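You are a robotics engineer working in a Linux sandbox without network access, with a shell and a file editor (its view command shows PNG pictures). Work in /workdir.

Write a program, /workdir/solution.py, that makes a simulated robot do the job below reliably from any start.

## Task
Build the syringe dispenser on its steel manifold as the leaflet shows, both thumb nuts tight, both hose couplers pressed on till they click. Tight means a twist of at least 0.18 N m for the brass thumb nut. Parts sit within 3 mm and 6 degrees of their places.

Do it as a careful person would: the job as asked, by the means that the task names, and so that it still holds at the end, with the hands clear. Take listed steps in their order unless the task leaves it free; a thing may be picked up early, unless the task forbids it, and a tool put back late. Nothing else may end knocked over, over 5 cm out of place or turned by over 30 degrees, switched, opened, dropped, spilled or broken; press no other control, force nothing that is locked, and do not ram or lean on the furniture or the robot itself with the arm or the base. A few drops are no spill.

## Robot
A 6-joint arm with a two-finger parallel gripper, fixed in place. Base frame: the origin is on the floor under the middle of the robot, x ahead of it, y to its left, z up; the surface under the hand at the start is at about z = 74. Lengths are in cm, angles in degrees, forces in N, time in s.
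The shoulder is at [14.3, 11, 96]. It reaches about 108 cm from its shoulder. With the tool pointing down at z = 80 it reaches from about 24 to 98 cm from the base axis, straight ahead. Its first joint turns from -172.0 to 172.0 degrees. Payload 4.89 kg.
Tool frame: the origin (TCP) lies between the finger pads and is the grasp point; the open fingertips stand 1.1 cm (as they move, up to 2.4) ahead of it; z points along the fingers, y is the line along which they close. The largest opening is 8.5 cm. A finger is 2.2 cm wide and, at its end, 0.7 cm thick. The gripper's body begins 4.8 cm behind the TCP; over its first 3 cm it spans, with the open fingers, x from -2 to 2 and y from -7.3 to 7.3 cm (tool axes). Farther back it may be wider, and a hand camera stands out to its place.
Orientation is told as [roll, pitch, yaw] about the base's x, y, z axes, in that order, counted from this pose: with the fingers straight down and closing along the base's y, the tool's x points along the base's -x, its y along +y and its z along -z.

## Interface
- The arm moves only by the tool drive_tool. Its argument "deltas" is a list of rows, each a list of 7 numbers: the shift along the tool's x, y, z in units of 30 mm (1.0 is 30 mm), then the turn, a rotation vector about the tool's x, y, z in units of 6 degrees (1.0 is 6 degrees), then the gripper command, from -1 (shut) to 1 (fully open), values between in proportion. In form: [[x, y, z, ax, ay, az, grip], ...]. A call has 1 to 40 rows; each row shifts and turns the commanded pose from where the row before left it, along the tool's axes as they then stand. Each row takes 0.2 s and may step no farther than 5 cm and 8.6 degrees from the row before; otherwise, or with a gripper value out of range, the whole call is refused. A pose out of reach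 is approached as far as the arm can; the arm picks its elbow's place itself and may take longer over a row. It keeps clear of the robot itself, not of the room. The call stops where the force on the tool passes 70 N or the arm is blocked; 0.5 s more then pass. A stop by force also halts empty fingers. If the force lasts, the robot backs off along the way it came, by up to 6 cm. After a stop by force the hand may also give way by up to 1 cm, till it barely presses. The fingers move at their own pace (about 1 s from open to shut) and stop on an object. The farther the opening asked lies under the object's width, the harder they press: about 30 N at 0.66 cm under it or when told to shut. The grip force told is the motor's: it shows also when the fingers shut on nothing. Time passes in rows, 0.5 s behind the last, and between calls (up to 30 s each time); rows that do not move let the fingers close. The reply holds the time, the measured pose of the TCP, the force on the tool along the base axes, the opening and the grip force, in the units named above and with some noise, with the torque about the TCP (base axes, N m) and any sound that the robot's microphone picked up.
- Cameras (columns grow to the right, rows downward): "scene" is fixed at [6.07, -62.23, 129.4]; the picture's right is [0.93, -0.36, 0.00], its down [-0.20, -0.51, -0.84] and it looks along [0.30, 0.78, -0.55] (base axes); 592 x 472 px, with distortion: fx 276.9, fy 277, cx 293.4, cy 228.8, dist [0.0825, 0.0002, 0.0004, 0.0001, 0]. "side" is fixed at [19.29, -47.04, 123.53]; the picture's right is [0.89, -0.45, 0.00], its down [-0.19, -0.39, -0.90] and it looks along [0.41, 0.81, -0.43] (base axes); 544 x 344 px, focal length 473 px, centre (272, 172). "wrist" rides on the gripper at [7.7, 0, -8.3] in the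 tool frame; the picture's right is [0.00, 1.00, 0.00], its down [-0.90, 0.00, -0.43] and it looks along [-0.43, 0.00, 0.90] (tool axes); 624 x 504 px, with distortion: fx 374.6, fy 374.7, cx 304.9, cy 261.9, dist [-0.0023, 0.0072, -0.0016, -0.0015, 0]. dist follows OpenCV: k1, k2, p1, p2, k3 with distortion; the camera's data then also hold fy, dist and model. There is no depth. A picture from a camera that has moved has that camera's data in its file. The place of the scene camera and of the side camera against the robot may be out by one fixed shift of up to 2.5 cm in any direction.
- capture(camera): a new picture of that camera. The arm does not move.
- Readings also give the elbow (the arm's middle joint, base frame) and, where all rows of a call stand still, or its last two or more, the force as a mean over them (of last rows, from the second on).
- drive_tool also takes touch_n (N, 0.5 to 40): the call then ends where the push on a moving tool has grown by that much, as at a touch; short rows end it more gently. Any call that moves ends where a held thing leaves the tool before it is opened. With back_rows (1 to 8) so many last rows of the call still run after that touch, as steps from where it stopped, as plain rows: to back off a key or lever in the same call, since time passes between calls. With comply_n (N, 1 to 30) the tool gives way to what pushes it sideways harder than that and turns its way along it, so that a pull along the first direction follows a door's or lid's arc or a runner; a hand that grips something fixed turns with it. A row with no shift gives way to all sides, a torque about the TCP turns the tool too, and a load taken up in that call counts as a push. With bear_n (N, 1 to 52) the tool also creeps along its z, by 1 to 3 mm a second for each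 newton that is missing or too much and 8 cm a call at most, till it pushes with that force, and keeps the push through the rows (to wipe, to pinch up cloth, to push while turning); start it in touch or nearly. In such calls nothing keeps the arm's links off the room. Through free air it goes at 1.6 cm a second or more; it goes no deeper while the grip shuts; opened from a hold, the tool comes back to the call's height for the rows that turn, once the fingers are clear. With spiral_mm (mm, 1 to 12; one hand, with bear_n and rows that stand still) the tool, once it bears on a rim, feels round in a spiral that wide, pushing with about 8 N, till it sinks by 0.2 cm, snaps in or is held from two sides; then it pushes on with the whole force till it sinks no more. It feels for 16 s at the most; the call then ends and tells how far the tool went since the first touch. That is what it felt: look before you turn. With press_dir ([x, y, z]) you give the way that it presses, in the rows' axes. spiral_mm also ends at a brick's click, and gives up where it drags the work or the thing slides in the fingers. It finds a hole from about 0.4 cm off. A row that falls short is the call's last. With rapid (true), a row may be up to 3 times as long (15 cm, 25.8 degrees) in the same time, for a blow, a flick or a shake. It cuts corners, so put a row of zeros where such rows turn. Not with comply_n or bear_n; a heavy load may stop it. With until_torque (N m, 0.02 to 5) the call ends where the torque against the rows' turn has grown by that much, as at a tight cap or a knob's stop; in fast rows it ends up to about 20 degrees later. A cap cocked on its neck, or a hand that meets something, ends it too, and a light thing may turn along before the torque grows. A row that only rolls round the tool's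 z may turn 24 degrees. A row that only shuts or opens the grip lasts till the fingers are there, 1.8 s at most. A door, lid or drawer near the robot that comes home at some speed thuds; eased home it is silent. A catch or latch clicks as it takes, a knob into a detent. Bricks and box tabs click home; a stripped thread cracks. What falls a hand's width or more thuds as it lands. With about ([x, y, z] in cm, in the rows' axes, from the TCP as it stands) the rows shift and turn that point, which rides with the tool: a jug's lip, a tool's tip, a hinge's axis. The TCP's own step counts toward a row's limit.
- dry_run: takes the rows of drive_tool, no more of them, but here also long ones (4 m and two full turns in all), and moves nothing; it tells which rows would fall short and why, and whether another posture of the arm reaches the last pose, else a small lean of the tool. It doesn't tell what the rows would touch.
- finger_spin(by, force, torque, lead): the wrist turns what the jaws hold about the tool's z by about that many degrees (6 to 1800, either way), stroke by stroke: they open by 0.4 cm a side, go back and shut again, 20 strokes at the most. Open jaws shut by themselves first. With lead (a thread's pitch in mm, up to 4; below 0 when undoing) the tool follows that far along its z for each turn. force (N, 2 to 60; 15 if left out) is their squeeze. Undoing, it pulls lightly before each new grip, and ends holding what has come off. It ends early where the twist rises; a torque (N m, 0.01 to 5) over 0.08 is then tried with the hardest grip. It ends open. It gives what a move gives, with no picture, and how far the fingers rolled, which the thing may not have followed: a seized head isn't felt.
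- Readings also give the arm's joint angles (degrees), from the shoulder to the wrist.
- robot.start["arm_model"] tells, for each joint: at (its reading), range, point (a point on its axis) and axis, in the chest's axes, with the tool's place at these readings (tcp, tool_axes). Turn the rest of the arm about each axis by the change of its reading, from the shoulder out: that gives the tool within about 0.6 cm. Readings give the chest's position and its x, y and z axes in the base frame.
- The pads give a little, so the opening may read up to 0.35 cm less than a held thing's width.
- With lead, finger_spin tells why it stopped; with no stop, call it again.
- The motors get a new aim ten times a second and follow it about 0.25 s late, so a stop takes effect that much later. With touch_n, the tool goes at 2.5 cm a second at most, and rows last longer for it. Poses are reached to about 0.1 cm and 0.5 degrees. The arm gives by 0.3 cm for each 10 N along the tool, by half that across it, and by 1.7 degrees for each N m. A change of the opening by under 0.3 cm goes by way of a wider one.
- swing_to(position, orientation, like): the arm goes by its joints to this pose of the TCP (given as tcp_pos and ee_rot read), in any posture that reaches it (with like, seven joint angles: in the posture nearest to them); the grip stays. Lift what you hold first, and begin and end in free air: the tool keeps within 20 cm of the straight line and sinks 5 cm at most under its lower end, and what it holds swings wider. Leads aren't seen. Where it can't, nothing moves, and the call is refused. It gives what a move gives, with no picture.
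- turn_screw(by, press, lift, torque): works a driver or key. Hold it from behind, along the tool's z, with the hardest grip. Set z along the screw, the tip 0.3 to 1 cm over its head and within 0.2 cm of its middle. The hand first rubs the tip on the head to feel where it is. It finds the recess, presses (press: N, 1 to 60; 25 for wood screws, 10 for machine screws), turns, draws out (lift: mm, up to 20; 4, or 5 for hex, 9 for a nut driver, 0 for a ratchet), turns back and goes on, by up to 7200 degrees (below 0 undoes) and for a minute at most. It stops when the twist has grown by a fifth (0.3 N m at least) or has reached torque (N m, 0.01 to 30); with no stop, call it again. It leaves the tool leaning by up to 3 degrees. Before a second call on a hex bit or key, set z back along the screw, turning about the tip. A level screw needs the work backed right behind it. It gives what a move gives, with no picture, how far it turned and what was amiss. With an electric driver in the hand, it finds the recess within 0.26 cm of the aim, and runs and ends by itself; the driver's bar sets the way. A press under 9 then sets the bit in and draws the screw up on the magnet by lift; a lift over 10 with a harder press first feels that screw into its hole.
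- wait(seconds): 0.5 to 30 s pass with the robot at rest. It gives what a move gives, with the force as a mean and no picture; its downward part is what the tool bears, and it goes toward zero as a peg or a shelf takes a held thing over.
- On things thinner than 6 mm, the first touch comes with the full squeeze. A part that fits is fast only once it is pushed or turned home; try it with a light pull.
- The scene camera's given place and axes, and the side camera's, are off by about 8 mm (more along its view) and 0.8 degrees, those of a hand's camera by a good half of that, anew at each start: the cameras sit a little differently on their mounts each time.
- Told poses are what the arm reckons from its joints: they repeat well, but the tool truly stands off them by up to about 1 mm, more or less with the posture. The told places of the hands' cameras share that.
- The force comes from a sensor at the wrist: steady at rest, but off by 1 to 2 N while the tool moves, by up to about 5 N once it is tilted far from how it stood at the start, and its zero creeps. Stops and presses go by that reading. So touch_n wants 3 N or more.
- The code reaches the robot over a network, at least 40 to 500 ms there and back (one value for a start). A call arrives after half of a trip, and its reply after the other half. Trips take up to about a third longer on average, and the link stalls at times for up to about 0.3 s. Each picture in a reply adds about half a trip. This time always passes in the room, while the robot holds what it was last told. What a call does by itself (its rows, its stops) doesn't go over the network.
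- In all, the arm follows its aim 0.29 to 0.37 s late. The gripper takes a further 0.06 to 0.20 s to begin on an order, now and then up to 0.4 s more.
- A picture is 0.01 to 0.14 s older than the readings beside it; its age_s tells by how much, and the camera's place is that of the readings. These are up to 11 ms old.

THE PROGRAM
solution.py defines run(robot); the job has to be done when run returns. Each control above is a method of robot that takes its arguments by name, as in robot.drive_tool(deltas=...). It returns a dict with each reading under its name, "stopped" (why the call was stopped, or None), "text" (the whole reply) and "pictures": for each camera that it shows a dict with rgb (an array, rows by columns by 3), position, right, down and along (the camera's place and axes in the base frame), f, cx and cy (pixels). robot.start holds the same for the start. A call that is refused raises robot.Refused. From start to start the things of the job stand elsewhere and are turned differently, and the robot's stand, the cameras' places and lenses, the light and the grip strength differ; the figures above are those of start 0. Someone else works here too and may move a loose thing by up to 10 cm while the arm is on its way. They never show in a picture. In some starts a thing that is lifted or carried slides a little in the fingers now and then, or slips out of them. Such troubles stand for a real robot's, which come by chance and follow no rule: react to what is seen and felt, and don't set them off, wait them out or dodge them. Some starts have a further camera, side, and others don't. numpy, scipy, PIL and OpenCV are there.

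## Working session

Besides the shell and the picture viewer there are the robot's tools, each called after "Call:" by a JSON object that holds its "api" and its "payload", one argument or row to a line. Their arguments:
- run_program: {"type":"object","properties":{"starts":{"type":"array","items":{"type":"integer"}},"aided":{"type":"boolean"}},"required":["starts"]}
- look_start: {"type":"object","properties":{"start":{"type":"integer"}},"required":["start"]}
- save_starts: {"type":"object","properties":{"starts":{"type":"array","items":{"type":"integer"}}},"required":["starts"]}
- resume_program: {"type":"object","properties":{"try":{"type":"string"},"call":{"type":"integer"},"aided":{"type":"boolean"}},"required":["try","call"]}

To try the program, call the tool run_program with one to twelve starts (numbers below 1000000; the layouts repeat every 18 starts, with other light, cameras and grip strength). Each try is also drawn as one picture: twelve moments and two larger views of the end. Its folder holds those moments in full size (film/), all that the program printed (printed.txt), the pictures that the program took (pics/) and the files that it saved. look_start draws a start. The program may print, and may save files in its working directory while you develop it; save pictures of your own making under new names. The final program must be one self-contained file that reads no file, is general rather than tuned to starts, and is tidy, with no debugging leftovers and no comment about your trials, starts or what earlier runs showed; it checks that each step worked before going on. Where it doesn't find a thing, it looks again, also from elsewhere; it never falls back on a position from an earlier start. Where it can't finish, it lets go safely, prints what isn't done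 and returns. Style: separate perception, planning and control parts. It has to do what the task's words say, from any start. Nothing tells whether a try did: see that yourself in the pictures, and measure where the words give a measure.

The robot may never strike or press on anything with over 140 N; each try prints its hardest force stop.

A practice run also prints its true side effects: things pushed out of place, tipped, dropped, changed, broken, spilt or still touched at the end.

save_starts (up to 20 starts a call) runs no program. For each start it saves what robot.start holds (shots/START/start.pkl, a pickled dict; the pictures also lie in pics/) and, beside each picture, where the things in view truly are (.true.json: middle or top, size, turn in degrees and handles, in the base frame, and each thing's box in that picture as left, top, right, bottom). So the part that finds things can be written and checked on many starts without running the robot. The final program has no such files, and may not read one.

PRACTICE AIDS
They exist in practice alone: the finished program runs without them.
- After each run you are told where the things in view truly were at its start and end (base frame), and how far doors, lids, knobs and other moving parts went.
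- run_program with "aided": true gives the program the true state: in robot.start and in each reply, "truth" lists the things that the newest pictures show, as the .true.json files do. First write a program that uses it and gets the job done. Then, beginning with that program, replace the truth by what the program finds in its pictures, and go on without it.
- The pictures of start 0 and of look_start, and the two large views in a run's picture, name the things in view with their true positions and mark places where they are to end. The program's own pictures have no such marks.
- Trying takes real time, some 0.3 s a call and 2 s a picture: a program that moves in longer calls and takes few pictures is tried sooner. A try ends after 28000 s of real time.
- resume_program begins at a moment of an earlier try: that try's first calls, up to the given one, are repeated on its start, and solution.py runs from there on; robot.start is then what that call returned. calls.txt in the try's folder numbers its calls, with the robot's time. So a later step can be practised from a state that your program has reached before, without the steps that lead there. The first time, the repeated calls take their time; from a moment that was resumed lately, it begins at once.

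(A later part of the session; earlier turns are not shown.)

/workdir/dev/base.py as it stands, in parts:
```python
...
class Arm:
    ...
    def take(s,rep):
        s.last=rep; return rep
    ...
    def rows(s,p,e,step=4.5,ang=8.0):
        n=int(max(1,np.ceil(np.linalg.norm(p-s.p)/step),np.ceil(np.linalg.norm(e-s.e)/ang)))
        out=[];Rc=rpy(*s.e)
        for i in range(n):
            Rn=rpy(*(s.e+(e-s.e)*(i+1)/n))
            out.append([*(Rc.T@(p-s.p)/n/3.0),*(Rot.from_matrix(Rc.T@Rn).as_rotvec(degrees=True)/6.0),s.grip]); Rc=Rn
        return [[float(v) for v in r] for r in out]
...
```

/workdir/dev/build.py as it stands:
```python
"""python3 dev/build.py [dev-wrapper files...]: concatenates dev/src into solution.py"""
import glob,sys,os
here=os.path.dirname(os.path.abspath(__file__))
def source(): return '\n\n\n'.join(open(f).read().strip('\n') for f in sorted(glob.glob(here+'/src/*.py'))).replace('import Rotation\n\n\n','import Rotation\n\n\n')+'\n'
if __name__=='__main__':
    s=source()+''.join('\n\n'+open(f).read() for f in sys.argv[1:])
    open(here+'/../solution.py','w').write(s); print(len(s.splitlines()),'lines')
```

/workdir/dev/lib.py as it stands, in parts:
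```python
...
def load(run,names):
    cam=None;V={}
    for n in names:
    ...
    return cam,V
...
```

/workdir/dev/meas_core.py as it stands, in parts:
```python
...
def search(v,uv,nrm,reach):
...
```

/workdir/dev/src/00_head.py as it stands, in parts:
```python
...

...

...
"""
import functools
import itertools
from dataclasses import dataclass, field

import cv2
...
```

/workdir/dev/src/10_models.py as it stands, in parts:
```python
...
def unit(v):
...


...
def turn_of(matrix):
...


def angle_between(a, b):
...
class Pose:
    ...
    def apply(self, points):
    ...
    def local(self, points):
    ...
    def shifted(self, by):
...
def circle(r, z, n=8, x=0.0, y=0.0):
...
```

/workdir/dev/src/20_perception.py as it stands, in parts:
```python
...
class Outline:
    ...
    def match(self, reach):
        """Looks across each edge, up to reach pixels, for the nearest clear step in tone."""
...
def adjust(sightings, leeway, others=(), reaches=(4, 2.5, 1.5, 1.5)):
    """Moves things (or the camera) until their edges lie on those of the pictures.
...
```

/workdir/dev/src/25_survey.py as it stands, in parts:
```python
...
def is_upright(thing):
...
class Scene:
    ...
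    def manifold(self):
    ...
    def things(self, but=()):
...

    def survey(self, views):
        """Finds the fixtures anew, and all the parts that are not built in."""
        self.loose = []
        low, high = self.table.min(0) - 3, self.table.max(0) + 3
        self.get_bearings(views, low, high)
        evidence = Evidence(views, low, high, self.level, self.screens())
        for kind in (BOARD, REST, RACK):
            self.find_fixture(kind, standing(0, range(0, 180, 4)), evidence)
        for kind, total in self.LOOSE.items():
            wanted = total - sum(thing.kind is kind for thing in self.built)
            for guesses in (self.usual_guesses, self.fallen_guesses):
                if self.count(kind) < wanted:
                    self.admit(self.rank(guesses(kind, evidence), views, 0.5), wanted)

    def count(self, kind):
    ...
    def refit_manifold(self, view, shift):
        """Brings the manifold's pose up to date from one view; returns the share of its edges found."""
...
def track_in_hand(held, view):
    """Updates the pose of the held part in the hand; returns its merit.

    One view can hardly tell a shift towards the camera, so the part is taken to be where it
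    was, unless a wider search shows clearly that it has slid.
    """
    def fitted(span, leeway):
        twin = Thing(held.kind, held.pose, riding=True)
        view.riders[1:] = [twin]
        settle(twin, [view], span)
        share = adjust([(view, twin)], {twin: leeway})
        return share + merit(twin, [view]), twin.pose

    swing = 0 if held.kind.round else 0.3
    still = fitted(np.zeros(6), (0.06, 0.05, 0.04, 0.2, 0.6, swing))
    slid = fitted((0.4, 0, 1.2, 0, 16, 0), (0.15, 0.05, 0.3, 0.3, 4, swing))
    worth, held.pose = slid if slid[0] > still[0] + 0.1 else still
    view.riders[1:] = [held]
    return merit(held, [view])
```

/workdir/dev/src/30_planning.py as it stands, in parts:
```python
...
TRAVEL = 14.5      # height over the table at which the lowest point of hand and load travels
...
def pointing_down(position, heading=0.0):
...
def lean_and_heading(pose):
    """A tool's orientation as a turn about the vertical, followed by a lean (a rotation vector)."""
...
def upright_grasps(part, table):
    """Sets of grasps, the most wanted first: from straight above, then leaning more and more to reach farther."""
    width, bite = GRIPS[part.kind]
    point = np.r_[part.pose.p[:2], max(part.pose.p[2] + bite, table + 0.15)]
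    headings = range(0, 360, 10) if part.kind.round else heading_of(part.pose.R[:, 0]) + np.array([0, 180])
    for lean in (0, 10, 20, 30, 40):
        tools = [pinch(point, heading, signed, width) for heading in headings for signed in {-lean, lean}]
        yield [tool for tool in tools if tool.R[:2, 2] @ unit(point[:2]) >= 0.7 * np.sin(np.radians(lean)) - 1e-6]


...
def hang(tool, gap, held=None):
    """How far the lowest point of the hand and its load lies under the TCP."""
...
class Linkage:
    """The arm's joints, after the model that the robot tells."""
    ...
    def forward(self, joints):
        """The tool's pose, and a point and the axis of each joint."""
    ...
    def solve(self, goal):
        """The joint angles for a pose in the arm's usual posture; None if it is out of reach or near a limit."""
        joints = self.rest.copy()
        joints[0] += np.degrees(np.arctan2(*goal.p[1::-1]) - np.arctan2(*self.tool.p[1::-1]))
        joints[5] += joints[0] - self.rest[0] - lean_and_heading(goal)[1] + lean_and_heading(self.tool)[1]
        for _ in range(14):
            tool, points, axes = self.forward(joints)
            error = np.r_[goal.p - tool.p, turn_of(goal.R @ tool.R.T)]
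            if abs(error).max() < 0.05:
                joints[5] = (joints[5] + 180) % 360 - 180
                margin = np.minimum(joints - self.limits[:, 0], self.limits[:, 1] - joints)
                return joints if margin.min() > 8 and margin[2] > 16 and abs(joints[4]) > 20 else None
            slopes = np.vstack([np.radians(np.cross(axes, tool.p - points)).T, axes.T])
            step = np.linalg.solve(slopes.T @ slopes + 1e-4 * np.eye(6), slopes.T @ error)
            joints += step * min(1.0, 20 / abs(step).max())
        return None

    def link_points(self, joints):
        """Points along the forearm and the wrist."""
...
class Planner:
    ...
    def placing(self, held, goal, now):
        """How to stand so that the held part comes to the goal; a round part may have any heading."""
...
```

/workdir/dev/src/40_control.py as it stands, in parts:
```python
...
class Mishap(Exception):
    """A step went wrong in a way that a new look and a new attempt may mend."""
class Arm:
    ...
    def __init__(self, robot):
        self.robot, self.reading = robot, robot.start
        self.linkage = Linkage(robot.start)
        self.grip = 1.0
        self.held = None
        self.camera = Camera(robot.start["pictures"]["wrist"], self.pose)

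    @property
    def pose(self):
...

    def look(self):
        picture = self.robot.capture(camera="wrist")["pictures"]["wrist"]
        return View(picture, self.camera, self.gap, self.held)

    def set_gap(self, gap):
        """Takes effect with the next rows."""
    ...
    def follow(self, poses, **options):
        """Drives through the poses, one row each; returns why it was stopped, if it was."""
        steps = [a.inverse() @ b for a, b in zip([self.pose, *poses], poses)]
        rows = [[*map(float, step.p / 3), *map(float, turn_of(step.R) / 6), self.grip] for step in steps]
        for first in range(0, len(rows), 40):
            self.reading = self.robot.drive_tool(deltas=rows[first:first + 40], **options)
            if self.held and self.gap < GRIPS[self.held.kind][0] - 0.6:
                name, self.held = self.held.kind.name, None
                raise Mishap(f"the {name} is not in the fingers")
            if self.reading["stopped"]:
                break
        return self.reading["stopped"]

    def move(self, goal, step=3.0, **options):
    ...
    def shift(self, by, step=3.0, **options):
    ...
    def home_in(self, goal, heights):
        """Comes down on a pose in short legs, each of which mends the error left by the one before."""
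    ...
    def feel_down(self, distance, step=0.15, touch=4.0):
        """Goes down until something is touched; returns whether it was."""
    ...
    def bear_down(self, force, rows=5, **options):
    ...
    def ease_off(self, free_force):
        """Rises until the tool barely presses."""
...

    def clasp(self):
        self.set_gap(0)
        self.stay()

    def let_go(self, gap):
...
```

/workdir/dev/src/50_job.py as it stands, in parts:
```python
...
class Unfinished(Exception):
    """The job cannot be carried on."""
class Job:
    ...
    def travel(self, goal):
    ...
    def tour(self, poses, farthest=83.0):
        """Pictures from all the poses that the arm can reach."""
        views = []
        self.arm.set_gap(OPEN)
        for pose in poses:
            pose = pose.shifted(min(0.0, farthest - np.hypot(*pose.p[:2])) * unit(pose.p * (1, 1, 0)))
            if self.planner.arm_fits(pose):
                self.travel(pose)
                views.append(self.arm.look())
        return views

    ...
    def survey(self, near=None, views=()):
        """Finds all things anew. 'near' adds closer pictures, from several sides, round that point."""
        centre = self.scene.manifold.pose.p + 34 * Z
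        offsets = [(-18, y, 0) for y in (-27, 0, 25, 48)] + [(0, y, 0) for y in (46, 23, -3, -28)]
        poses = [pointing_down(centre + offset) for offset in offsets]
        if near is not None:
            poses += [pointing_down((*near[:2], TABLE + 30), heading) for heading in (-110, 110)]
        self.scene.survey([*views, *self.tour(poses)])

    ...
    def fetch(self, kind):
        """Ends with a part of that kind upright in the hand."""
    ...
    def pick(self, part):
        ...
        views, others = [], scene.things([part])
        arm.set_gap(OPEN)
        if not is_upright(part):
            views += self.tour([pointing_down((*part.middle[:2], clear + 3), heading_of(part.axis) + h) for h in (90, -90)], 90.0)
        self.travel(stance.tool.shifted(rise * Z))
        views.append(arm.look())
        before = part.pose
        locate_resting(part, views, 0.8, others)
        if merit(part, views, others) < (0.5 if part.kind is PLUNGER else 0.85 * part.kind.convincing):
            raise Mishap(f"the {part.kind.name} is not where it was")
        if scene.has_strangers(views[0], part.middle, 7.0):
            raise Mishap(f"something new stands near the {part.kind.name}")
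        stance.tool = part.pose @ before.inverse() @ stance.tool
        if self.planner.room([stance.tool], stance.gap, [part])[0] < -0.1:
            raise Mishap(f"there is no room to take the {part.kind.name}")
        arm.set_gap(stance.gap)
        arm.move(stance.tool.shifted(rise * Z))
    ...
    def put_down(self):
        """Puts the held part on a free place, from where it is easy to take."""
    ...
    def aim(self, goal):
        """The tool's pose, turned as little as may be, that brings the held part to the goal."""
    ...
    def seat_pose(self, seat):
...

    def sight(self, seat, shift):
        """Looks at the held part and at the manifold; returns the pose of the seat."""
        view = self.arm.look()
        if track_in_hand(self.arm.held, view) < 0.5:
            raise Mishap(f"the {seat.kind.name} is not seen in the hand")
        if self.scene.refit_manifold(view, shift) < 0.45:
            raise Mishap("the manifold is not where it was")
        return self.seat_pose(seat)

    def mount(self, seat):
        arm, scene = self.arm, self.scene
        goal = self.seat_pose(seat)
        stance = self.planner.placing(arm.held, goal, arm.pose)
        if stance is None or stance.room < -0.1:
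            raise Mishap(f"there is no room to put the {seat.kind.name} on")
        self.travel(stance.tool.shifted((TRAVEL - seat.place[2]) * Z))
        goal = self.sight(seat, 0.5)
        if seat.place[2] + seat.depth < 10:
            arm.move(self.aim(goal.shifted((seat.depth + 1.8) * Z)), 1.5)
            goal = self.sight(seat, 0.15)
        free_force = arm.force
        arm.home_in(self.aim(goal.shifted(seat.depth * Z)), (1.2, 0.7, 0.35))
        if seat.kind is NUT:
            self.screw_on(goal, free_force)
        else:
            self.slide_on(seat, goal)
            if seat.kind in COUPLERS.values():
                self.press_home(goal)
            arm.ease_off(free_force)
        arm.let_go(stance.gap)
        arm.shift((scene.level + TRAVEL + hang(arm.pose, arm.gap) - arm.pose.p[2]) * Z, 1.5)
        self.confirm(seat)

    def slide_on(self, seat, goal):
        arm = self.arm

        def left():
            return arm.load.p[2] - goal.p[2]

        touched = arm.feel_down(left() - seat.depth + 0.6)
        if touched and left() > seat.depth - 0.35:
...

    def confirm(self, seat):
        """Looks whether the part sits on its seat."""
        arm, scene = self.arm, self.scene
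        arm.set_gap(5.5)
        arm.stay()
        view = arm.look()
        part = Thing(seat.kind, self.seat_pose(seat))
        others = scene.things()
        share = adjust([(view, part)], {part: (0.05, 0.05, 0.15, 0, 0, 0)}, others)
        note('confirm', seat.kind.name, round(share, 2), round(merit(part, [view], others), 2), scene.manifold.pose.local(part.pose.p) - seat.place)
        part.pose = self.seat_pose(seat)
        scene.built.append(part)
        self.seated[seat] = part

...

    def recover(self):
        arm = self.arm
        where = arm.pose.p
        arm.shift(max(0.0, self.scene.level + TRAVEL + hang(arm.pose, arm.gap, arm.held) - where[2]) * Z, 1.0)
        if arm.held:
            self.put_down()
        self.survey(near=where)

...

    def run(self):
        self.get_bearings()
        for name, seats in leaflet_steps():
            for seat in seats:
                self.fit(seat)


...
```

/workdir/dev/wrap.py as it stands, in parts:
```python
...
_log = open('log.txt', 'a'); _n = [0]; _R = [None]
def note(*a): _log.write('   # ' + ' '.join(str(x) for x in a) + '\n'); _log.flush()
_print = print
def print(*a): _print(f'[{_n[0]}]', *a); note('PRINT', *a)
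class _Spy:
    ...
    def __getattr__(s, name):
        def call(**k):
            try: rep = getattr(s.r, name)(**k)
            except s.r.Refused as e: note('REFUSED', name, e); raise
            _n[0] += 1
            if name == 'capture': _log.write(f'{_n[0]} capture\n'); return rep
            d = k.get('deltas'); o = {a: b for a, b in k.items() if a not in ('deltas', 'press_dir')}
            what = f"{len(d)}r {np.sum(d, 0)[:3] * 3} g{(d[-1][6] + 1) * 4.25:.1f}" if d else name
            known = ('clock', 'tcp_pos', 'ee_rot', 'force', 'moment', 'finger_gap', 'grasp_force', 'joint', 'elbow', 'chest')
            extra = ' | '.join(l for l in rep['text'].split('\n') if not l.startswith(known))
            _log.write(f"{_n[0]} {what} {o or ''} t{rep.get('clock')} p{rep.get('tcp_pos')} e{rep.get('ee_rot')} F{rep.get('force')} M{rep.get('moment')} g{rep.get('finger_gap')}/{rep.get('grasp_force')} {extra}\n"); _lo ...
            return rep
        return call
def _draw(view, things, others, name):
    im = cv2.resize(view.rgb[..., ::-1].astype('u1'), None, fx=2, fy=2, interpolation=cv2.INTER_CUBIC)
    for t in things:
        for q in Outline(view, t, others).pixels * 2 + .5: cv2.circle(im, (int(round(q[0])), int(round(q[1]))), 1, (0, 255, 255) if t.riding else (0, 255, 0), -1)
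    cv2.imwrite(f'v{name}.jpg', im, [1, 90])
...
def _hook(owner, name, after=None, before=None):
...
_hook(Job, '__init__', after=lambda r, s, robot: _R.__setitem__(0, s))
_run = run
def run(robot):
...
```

View /tmp/m.png

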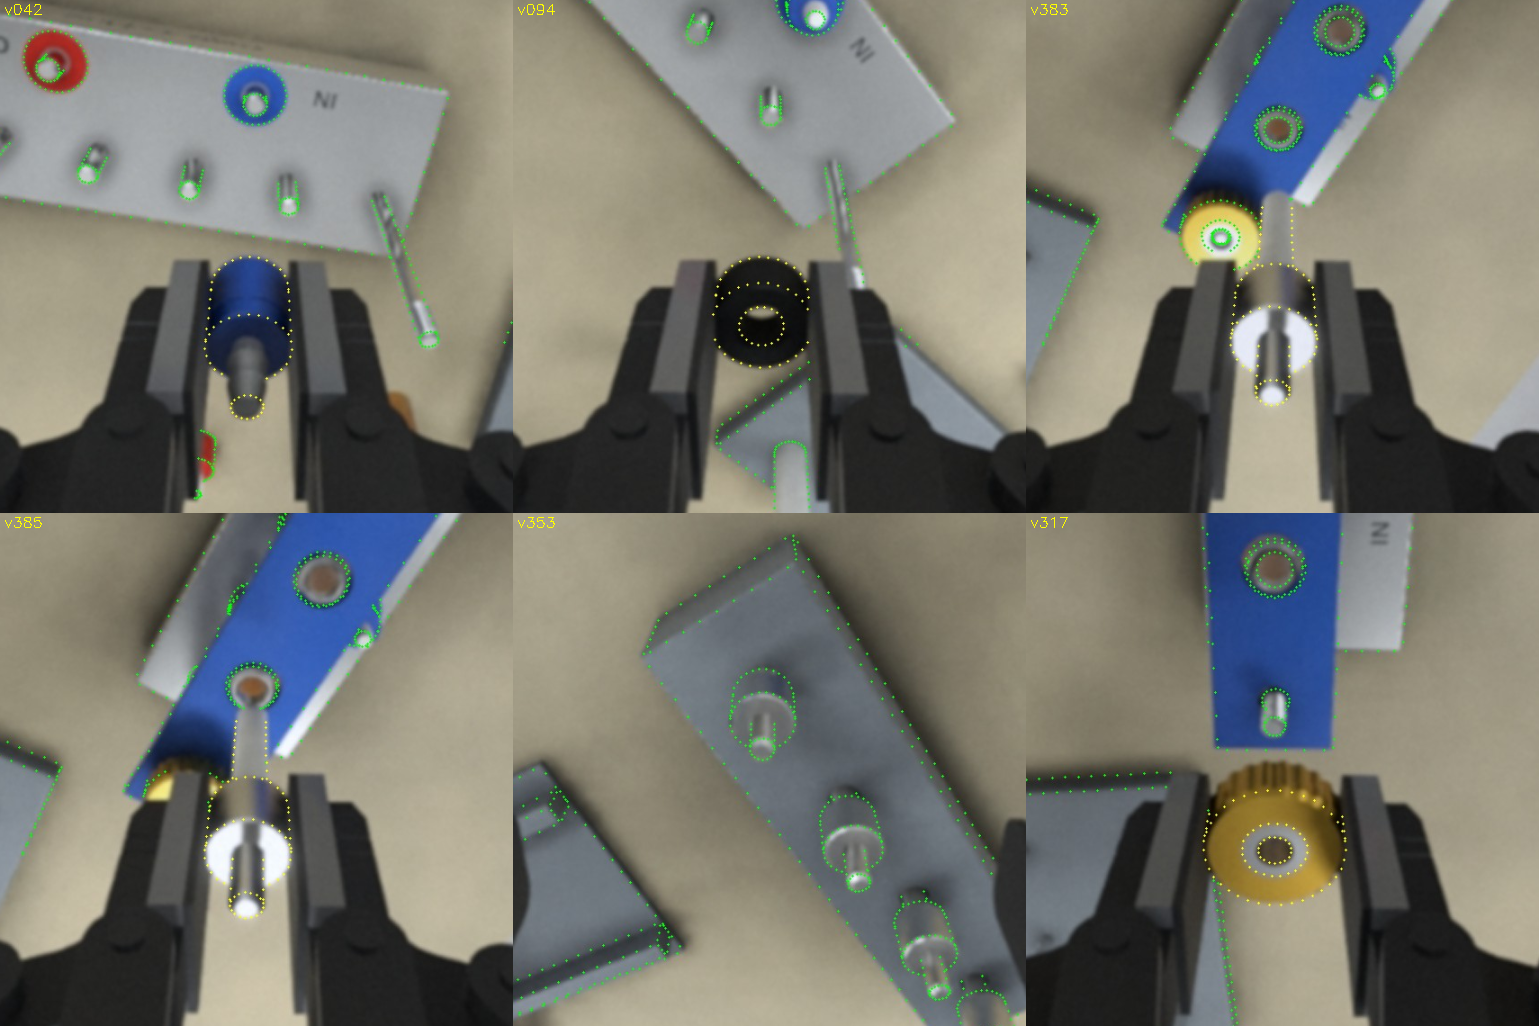

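```bash
cd /workdir; cat > dev/lg.py <<'EOF'
import sys,re
# lg.py run from to [pattern]: compact log
run,a,b=sys.argv[1],int(sys.argv[2]),int(sys.argv[3]); n=0
import glob
f=glob.glob(f'/workdir/runs/{run}*/log.txt')[0]
for l in open(f):
    m=re.match(r'(\d+) ',l)
    if m: n=int(m.group(1))
    if not a<=n<=b or l.endswith(' capture\n'): continue
    l=l.replace('; the commanded pose now lies on the row\'s line, as far along as the tool got','').replace('the force on the tool changed by as much as was asked','TOUCH').replace('stopped in row','row').replace('the tool went since the first touch','went')
    l=re.sub(r' t[\d.]+ p',' p',l); l=re.sub(r'mean force: \[[^\]]*\]( \| )?','',l); l=l.replace(', ',' ').replace("'",'').replace('touch_n: ','t').replace('  ',' ').replace('  ',' ')
    if '-m' not in sys.argv: l=re.sub(r' M\[[^\]]*\]','',l)
    pat=[x for x in sys.argv[4:] if x!='-m']
    if pat and not re.search(pat[0],l): continue
    print((f'{n}' if not m else '')+l.rstrip()[:260])
EOF
python3 dev/lg.py 010 92 310 'MOUNT|TOUCH|bear|t4.0|t6.0|g0.0 +p.*F\[[^ ]* [^ ]* ([3-9]|1[0-9])'
```

```text
92 # MOUNT seal ring (-5.4 1.0 2.6)
100 7r [-0.08 0. 0.98] g0.0 {t4.0} p[59.17 25.2 81.3] e[0.0 4.4 44.1] F[1.1 1.6 0.3] g1.8/28.7 row 6: TOUCH
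101 5r [0. 0. 0.] g0.0 {bear_n: 10 spiral_mm: 3} p[59.13 25.3 79.13] e[-0.1 4.2 44.1] F[1.0 0.8 1.5] g1.8/28.5 went: [-0.02 0.1 -2.13] | row 5: it sank and bears again or is held from two sides; the commanded pose is now the measured one
102 4r [-0.04 0. 0.5 ] g0.0 {t4.0} p[59.13 25.3 79.13] e[-0.1 4.2 44.1] F[0.9 0.8 0.8] g1.8/29.0 row 3: TOUCH
113 # MOUNT seal ring (-1.8 1.0 2.6)
121 7r [-0.07 0. 0.95] g0.0 {t4.0} p[58.85 21.67 81.24] e[-0.1 4.4 34.0] F[1.1 0.4 0.6] g1.93/28.1 row 6: TOUCH
122 5r [0. 0. 0.] g0.0 {bear_n: 10 spiral_mm: 3} p[58.92 21.73 79.1] e[0.0 4.1 34.0] F[0.6 0.4 0.5] g1.87/28.9 went: [-0.02 0.02 -2.04] | row 5: it sank and bears again or is held from two sides; the commanded pose is now the measured one
123 4r [-0.04 0. 0.5 ] g0.0 {t4.0} p[58.92 21.73 79.1] e[0.0 4.1 34.0] F[0.8 0.3 0.2] g1.87/28.9 row 4: TOUCH
134 # MOUNT seal ring (1.8 1.0 2.6)
142 6r [-0.07 0. 0.89] g0.0 {t4.0} p[58.4 18.05 81.28] e[-0.2 4.5 34.1] F[0.8 1.3 0.0] g1.87/28.4 row 5: TOUCH
143 5r [0. 0. 0.] g0.0 {bear_n: 10 spiral_mm: 3} p[58.46 18.17 79.13] e[-0.1 4.3 34.1] F[1.1 0.3 1.4] g1.87/28.4 went: [0.04 0.08 -2.09] | row 5: it sank and bears again or is held from two sides; the commanded pose is now the measured one
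144 4r [-0.04 0. 0.5 ] g0.0 {t4.0} p[58.45 18.17 79.13] e[-0.1 4.3 34.1] F[0.8 0.8 0.3] g1.87/28.0 row 3: TOUCH
155 # MOUNT seal ring (5.4 1.0 2.6)
163 7r [-0.06 -0. 0.92] g0.0 {t4.0} p[58.1 14.62 81.11] e[0.1 3.9 53.7] F[1.3 1.4 0.6] g1.93/29.1 row 6: TOUCH
164 5r [0. 0. 0.] g0.0 {bear_n: 10 spiral_mm: 3} p[58.07 14.63 79.11] e[0.1 3.4 53.8] F[1.4 0.2 1.6] g1.93/28.7 went: [-0.03 0.01 -2.01] | row 5: it sank and bears again or is held from two sides; the commanded pose is now the measured one
165 4r [-0.03 -0. 0.5 ] g0.0 {t4.0} p[58.07 14.63 79.11] e[0.1 3.4 53.8] F[1.4 0.3 0.4] g1.93/29.2 row 3: TOUCH
176 # MOUNT barrel (-5.4 1.0 3.6)
184 7r [0. 0. 0.91] g0.0 {t4.0} p[59.18 25.27 83.51] e[-0.1 0.0 54.2] F[0.7 0.7 -0.4] g1.73/29.1
185 6r [0. 0. 0.89] g0.0 {t4.0} p[59.17 25.32 83.16] e[-0.1 0.0 54.2] F[1.0 0.8 0.6] g1.73/28.7 row 5: TOUCH
196 # MOUNT barrel (-1.8 1.0 3.6)
204 7r [0.01 0. 0.94] g0.0 {t4.0} p[58.69 21.57 83.54] e[-0.3 -0.4 54.1] F[0.7 0.4 0.1] g1.73/29.1
205 7r [0.01 0. 0.95] g0.0 {t4.0} p[58.68 21.57 83.13] e[-0.3 -0.5 54.1] F[0.4 0.4 0.2] g1.73/29.1 row 6: TOUCH
216 # MOUNT barrel (1.8 1.0 3.6)
224 7r [-0. 0. 0.98] g0.0 {t4.0} p[58.39 18.09 84.06] e[-0.2 0.0 53.4] F[1.0 1.2 -0.8] g1.8/28.9 row 5: TOUCH
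225 5r [0. 0. 0.] g0.0 {bear_n: 10 spiral_mm: 3} p[58.28 18.27 83.09] e[-1.5 0.4 53.4] F[1.4 -0.4 0.8] g1.8/28.8 went: [-0.11 0.22 0.0] | row 5: it sank and bears again or is held from two sides; the commanded pose is now the measured one
226 4r [-0. 0.01 0.52] g0.0 {t4.0} p[58.29 18.26 83.09] e[-1.4 0.4 53.4] F[1.0 0.4 0.3] g1.8/28.4 row 3: TOUCH
237 # MOUNT barrel (5.4 1.0 3.6)
245 7r [-0.01 0.01 0.96] g0.0 {t4.0} p[58.0 14.49 83.55] e[-0.5 0.2 53.6] F[0.4 1.6 0.6] g1.8/28.8
246 7r [-0. 0.01 0.95] g0.0 {t4.0} p[58.0 14.5 83.15] e[-0.5 0.2 53.6] F[0.7 0.8 0.8] g1.8/29.1 row 5: TOUCH
257 # MOUNT spacer sleeve (-9.0 1.0 2.6)
263 7r [ 0. -0. 0.92] g0.0 {t4.0} p[59.46 28.82 90.74] e[0.2 -0.1 54.1] F[0.5 0.5 0.1] g1.51/28.8
264 19r [ 0.01 -0.03 7.25] g0.0 {t6.0} p[59.49 28.82 83.5] e[0.2 -0.1 54.1] F[1.1 0.2 0.2] g1.51/28.6
265 9r [ 0. -0. 1.31] g0.0 {t4.0} p[59.52 28.81 82.75] e[0.2 -0.1 54.1] F[0.9 0.6 0.6] g1.51/29.2 row 8: TOUCH
276 # MOUNT spacer sleeve (9.0 1.0 2.6)
282 7r [0. 0.01 0.94] g0.0 {t4.0} p[57.65 10.93 90.69] e[-0.4 0.0 54.1] F[0.4 0.6 0.0] g1.51/28.6
283 19r [0. 0.05 7.22] g0.0 {t6.0} p[57.65 10.95 83.52] e[-0.4 -0.1 54.1] F[0.6 0.6 0.2] g1.51/28.7
284 9r [0. 0.01 1.35] g0.0 {t4.0} p[57.64 10.93 82.76] e[-0.4 -0.1 54.1] F[1.2 0.0 1.3] g1.51/28.9 row 8: TOUCH
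295 # MOUNT clamp plate (0 1.0 9.2)
301 6r [0.01 0. 0.9 ] g0.0 {t4.0} p[58.63 19.8 86.42] e[0.0 -0.3 84.3] F[-0.3 0.5 -0.6] g3.2/29.0
302 2r [0. 0. 0.67] g0.0 {t6.0} p[58.64 19.79 85.79] e[0.0 -0.4 84.3] F[0.3 0.1 -0.3] g3.2/28.7
303 9r [0.01 0. 1.34] g0.0 {t4.0} p[58.65 19.8 85.67] e[0.0 -0.1 84.3] F[0.7 0.4 1.2] g3.2/29.1 row 3: TOUCH
304 5r [0. 0. 0.] g0.0 {bear_n: 12 spiral_mm: 2} p[58.58 19.85 85.06] e[0.0 0.8 84.1] F[0.8 0.4 2.2] g3.2/28.3 went: [-0.06 0.06 -0.61] | row 5: it sank and bears again or is held from two sides; the commanded pose is now the measured one
```

```bash
cd /workdir/dev
cat > /tmp/t.py <<'EOF'
import sys; sys.path.insert(0,'/workdir/dev')
from lib import *
s=pickle.load(open('/workdir/shots/5/start.pkl','rb')); L=Linkage(s); print(L.limits.tolist(), L.rest)
for p in [(37.5,-6.5,77),(37.5,-6.5,92),(33,0,77),(30,0,77),(42,0,77)]:
    goal=pointing_down(p); self=L
    joints = self.rest.copy()
    joints[0] += np.degrees(np.arctan2(*goal.p[1::-1]) - np.arctan2(*self.tool.p[1::-1]))
    joints[5] += joints[0] - self.rest[0] - lean_and_heading(goal)[1] + lean_and_heading(self.tool)[1]
    for i in range(14):
        tool, points, axes = self.forward(joints)
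        error = np.r_[goal.p - tool.p, turn_of(goal.R @ tool.R.T)]
        if abs(error).max() < 0.05: break
        slopes = np.vstack([np.radians(np.cross(axes, tool.p - points)).T, axes.T])
        step = np.linalg.solve(slopes.T @ slopes + 1e-4 * np.eye(6), slopes.T @ error)
        joints += step * min(1.0, 20 / abs(step).max())
    print(p,i,joints,L.solve(goal) is not None, L.link_points(joints)[:,2].min())
print(L.points, L.tool.p)
EOF
python3 /tmp/t.py
```

```text
[[-170.0, 170.0], [-95.0, 112.0], [2.0, 164.0], [-66.0, 273.0], [-170.0, 170.0], [-175.0, 175.0]] [-15.44  -0.83 106.21 105.4   90.03 -15.49]
(37.5, -6.5, 77) 4 [-36.3    8.1  152.21 160.31  90.01 -36.31] False 93.95689004286646
(37.5, -6.5, 92) 3 [-36.3  -20.24 140.35 120.11  90.01 -36.31] True 109.00042457789523
(33, 0, 77) 5 [-29.77   1.71 160.23 161.95  90.01 -29.78] False 94.00068738324032
(30, 0, 77) 5 [-33.97  -3.25 164.97 161.72  90.01 -33.98] False 94.00026442529486
(42, 0, 77) 4 [-21.86  11.95 146.2  158.15  90.01 -21.87] True 93.98353147330776
[[  6.02   0.    95.99]
 [  9.7   13.3   95.99]
 [  5.62   0.84 138.49]
 [ 42.05  -9.23 128.09]
 [ 45.43   3.01 128.09]
 [ 55.07   0.35 118.09]] [ 55.07   0.34 103.89]
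```

```bash
cd /workdir/dev; python3 - <<'EOF'
import re
def sub(f,a,b):
    s=open('src/'+f).read(); assert s.count(a)==1,(f,a,s.count(a)); open('src/'+f,'w').write(s.replace(a,b))
sub('30_planning.py',"return joints if margin.min() > 8 and margin[2] > 16 and abs(joints[4]) > 20 else None",
 "return joints if margin.min() > 5 and joints[2] > 18 and abs(joints[4]) > 20 else None")
sub('30_planning.py',"if tool.R[:2, 2] @ unit(point[:2]) >= 0.7","if abs(tool.R[:2, 2] @ unit(point[:2])) >= 0.7")
sub('25_survey.py','''    def survey(self, views):
        """Finds the fixtures anew, and all the parts that are not built in."""''','''    def survey(self, views, held=None):
        """Finds the fixtures anew, and all the parts that are neither built in nor held."""''')
sub('25_survey.py',"wanted = total - sum(thing.kind is kind for thing in self.built)","wanted = total - sum(thing.kind is kind for thing in (*self.built, held) if thing)")
sub('25_survey.py','''    still = fitted(np.zeros(6), (0.06, 0.05, 0.04, 0.2, 0.6, swing))
    slid = fitted((0.4, 0, 1.2, 0, 16, 0), (0.15, 0.05, 0.3, 0.3, 4, swing))
''','''    still = fitted(np.zeros(6), (0.008, 0.05, 0.04, 0.2, 0.15, swing))
    slid = fitted((0, 0, 1.2, 0, 16, 0), (0.008, 0.05, 0.3, 0.3, 4, swing))
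    note('still', round(still[0], 2), still[1].p, 'slid', round(slid[0], 2), slid[1].p, turn_of(slid[1].R @ still[1].R.T))
''')
sub('25_survey.py',"slid[0] > still[0] + 0.1","slid[0] > still[0] + 0.2")
sub('40_control.py',"        self.held = None\n        self.camera","        self.held = None\n        self.sounds = []\n        self.camera")
sub('40_control.py','''            self.reading = self.robot.drive_tool(deltas=rows[first:first + 40], **options)
''','''            self.take(self.robot.drive_tool(deltas=rows[first:first + 40], **options))
''')
sub('40_control.py','''    def look(self):''','''    def take(self, reading):
        self.reading = reading
        self.sounds += re.findall(r"\\w+", str(reading.get("heard") or ""))

    def look(self):''')
sub('40_control.py','''    def clasp(self):''','''    def holds_fast(self, free_force):
        """Pulls lightly on what the fingers hold, then relaxes; returns whether it stayed."""
        start = self.pose.p[2]
        for _ in range(12):
            if self.force[2] - free_force[2] < -2.0 or self.pose.p[2] > start + 0.15:
                break
            self.shift(0.05 * Z)
        return self.pose.p[2] < start + 0.15

    def spin(self, torque, lead):
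        """Turns a nut on for a while, and ends open; returns whether it came up against that torque."""
        self.held = None
        self.take(self.robot.finger_spin(by=1800, force=20, torque=torque, lead=lead))
        return "rose to the torque" in (self.reading["stopped"] or "")

    def clasp(self):''')
sub('00_head.py',"import itertools\n","import itertools\nimport re\n")
sub('50_job.py','''        views = []
        self.arm.set_gap(OPEN)
''','''        views = []
        if self.arm.held is None:
            self.arm.set_gap(OPEN)
''')
sub('50_job.py',"self.scene.survey([*views, *self.tour(poses)])","self.scene.survey([*views, *self.tour(poses)], self.arm.held)")
sub('50_job.py',"(0.5 if part.kind is PLUNGER else","(0.3 if part.kind is PLUNGER and is_upright(part) else")
s=open('src/50_job.py').read()
a=s.index("    def sight(self, seat, shift):"); b=s.index("    def confirm(self, seat):")
s=s[:a]+'''    def sight(self, seat, shift):
        """Looks at the held part and at the manifold; returns the pose of the seat."""
        view = self.arm.look()
        if track_in_hand(self.arm.held, view) < 0.5:
            raise Mishap(f"the {seat.kind.name} is not seen in the hand")
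        if self.scene.refit_manifold(view, shift) < 0.45:
            raise Mishap("the manifold is not where it was")
        goal = self.seat_pose(seat)
        if seat.kind is PLUNGER:
            barrel = min((t for t in self.scene.built if t.kind is BARREL), key=lambda t: np.linalg.norm(t.pose.p - goal.p))
            adjust([(view, barrel)], {barrel: (0.08, 0.08, 0, 0, 0, 0)}, self.scene.things(), (3, 2, 1.5))
            note('neck', barrel.pose.p - goal.p)
            goal = Pose((*barrel.pose.p[:2], goal.p[2]), goal.R)
        return goal

    def mount(self, seat):
        arm, scene = self.arm, self.scene
        goal = self.seat_pose(seat)
        stance = self.planner.placing(arm.held, goal, arm.pose)
        if stance is None or stance.room < -0.1:
            raise Mishap(f"there is no room to put the {seat.kind.name} on")
        self.travel(stance.tool.shifted((TRAVEL - seat.place[2]) * Z))
        goal = self.sight(seat, 0.5)
        if seat.place[2] + seat.depth < 10:
            arm.move(self.aim(goal.shifted((seat.depth + 1.8) * Z)), 1.5)
            goal = self.sight(seat, 0.15)
        free_force = arm.force
        arm.home_in(self.aim(goal.shifted(seat.depth * Z)), (1.2, 0.7, 0.35))
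        self.enter(seat, goal)
        if seat.kind is NUT:
            self.screw_on(goal)
        elif seat.kind in COUPLERS.values():
            self.press_home(seat, goal, free_force)
        else:
            self.slide_on(seat, goal)
            arm.ease_off(free_force)
        arm.let_go(stance.gap)
        arm.shift((scene.level + TRAVEL + hang(arm.pose, arm.gap) - arm.pose.p[2]) * Z, 1.5)
        self.confirm(seat)

    def left(self, goal):
        """How far the held part has still to go down."""
        return self.arm.load.p[2] - goal.p[2]

    def enter(self, seat, goal):
        """Brings the held part past the rim of what it goes onto or into."""
        arm = self.arm

        def on_rim():
            return arm.feel_down(self.left(goal) - seat.depth + 0.55) and self.left(goal) > seat.depth - 0.35

        if not on_rim():
            return
        if seat.kind is not PLUNGER:
            arm.bear_down(9, spiral_mm=3)
            return
        for offset in (*circle(0.15, 0, 4), *circle(0.33, 0, 7)):
            arm.shift(0.5 * Z, 0.5)
            arm.home_in(self.aim(goal.shifted(seat.depth * Z + offset)), (0.4,))
            if not on_rim():
                return
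        raise Mishap("the plunger did not find its barrel")

    def slide_on(self, seat, goal):
        arm = self.arm
        if self.left(goal) > 1.2:
            arm.feel_down(self.left(goal) - 0.8, 0.4, 6.0)
        arm.feel_down(max(self.left(goal), 0) + 0.5)
        if self.left(goal) > 0.25:
            arm.bear_down(12, spiral_mm=2)
            if self.left(goal) > 0.25:
                raise Mishap(f"the {seat.kind.name} stopped {self.left(goal):.1f} cm short of its seat")

    def press_home(self, seat, goal, free_force):
        arm = self.arm
        for force in (8, 11, 14):
            arm.feel_down(max(self.left(goal), 0) + 0.4, 0.1)
            arm.bear_down(force, 4)
            arm.ease_off(free_force)
            if self.left(goal) < 0.25 and arm.holds_fast(free_force) and arm.sounds[-1:] != ["pop"]:
                return
        raise Mishap(f"the {seat.kind.name} did not click on")

    def screw_on(self, goal):
        arm = self.arm
        arm.feel_down(max(self.left(goal), 0) + 0.3, 0.1)
        in_hand = arm.held.pose
        for _ in range(8):
            if arm.spin(self.TWIST, 0.8):
                break
        note('nut left', (arm.pose @ in_hand).p[2] - goal.p[2])

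'''+s[b:]
a=s.index("    def recover(self):"); b=s.index("    def run(self):")
s=s[:a]+'''    def recover(self, regrasp):
        arm = self.arm
        where = arm.pose.p
        arm.shift(max(0.0, self.scene.level + TRAVEL + hang(arm.pose, arm.gap, arm.held) - where[2]) * Z, 1.0)
        self.survey(near=where)
        if arm.held and regrasp:
            self.put_down()

    def fit(self, seat):
        for attempt in range(self.ATTEMPTS):
            try:
                if attempt:
                    held = self.arm.held
                    self.recover(held and (held.kind is not seat.kind or attempt % 2 == 0 and held.kind is not PLUNGER))
                if self.arm.held is None:
                    self.fetch(seat.kind)
                self.mount(seat)
                return
            except Mishap as mishap:
                print(f"Trying again: {mishap}.")
        raise Unfinished(f"the {seat.kind.name} could not be put on")

'''+s[b:]
open('src/50_job.py','w').write(s)

w=open('wrap.py').read()
w=w.replace('''            if name == 'capture': _log.write(f'{_n[0]} capture\\n'); return rep
''','''            if name == 'capture': _log.write(f'{_n[0]} capture\\n'); _truth(rep, None); return rep
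''').replace('''_log.flush()
            return rep''','''_log.flush()
            _truth(rep, rep)
            return rep''')
w=w.replace('''def _draw(''','''_seen = {}; _last = [None]; _T = [[]]
def _truth(rep, reading):
    T = rep.get('truth')
    if not T or not _R[0]: return
    T = T['things'] if isinstance(T, dict) else T; _T[0] = T; a = _R[0].arm; r = reading or a.reading; mine = None
    tool = Pose(r['tcp_pos'], Rotation.from_euler('xyz', r['ee_rot'], degrees=True).as_matrix() @ FINGERS_DOWN)
    if a.held:
        c = [t for t in T if t['name'].split()[-1] == a.held.kind.name.split()[-1]]
        t = min(c, key=lambda t: np.linalg.norm(t['centre'] - tool.p)) if c else None
        if t and np.linalg.norm(t['centre'] - tool.p) < 7:
            mine = t; now = tool.local(t['centre'])
            if _last[0] is None or np.linalg.norm(now - _last[0]) > 0.16 or not reading:
                note('TRUE in hand', now, 'err', now - a.held.middle, 'tilt', t['tilt'], 'tool', round(angle_between(tool.R[:, 2], -Z))); _last[0] = now
    else: _last[0] = None
    for t in T:
        old = _seen.setdefault(t['name'], [])
        if t is not mine and not any(np.linalg.norm(np.subtract(t['centre'], o)) < 0.45 for o in old):
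            old.append(t['centre'])
            if _R[0].scene.loose and not any(np.linalg.norm(x.middle - t['centre']) < 0.6 for x in _R[0].scene.things()) and np.linalg.norm(t['centre'] - tool.p) > 6: note('TRUE new', t['name'], t['centre'], 'tilt', t['tilt'])
def _built(r, s, seat):
    m = s.scene.manifold.pose
    c = [t for t in _T[0] if t['name'].split()[-1] == seat.kind.name.split()[-1]]
    want = m.apply(np.add(seat.place, seat.kind.middle))
    if c: t = min(c, key=lambda t: np.linalg.norm(t['centre'] - want)); note('TRUE seat', t['name'], t['centre'] - want, 'tilt', t['tilt'])
def _draw(''').replace("_run = run","_hook(Job, 'confirm', after=_built)\n_run = run")
open('wrap.py','w').write(w)
EOF
python3 build.py wrap.py 2>/dev/null || (cd ..; python3 dev/build.py dev/wrap.py); cd ..; python3 -c "import ast;ast.parse(open('solution.py').read())"; wc -l solution.py
```

```text
1709 lines
1709 solution.py
```

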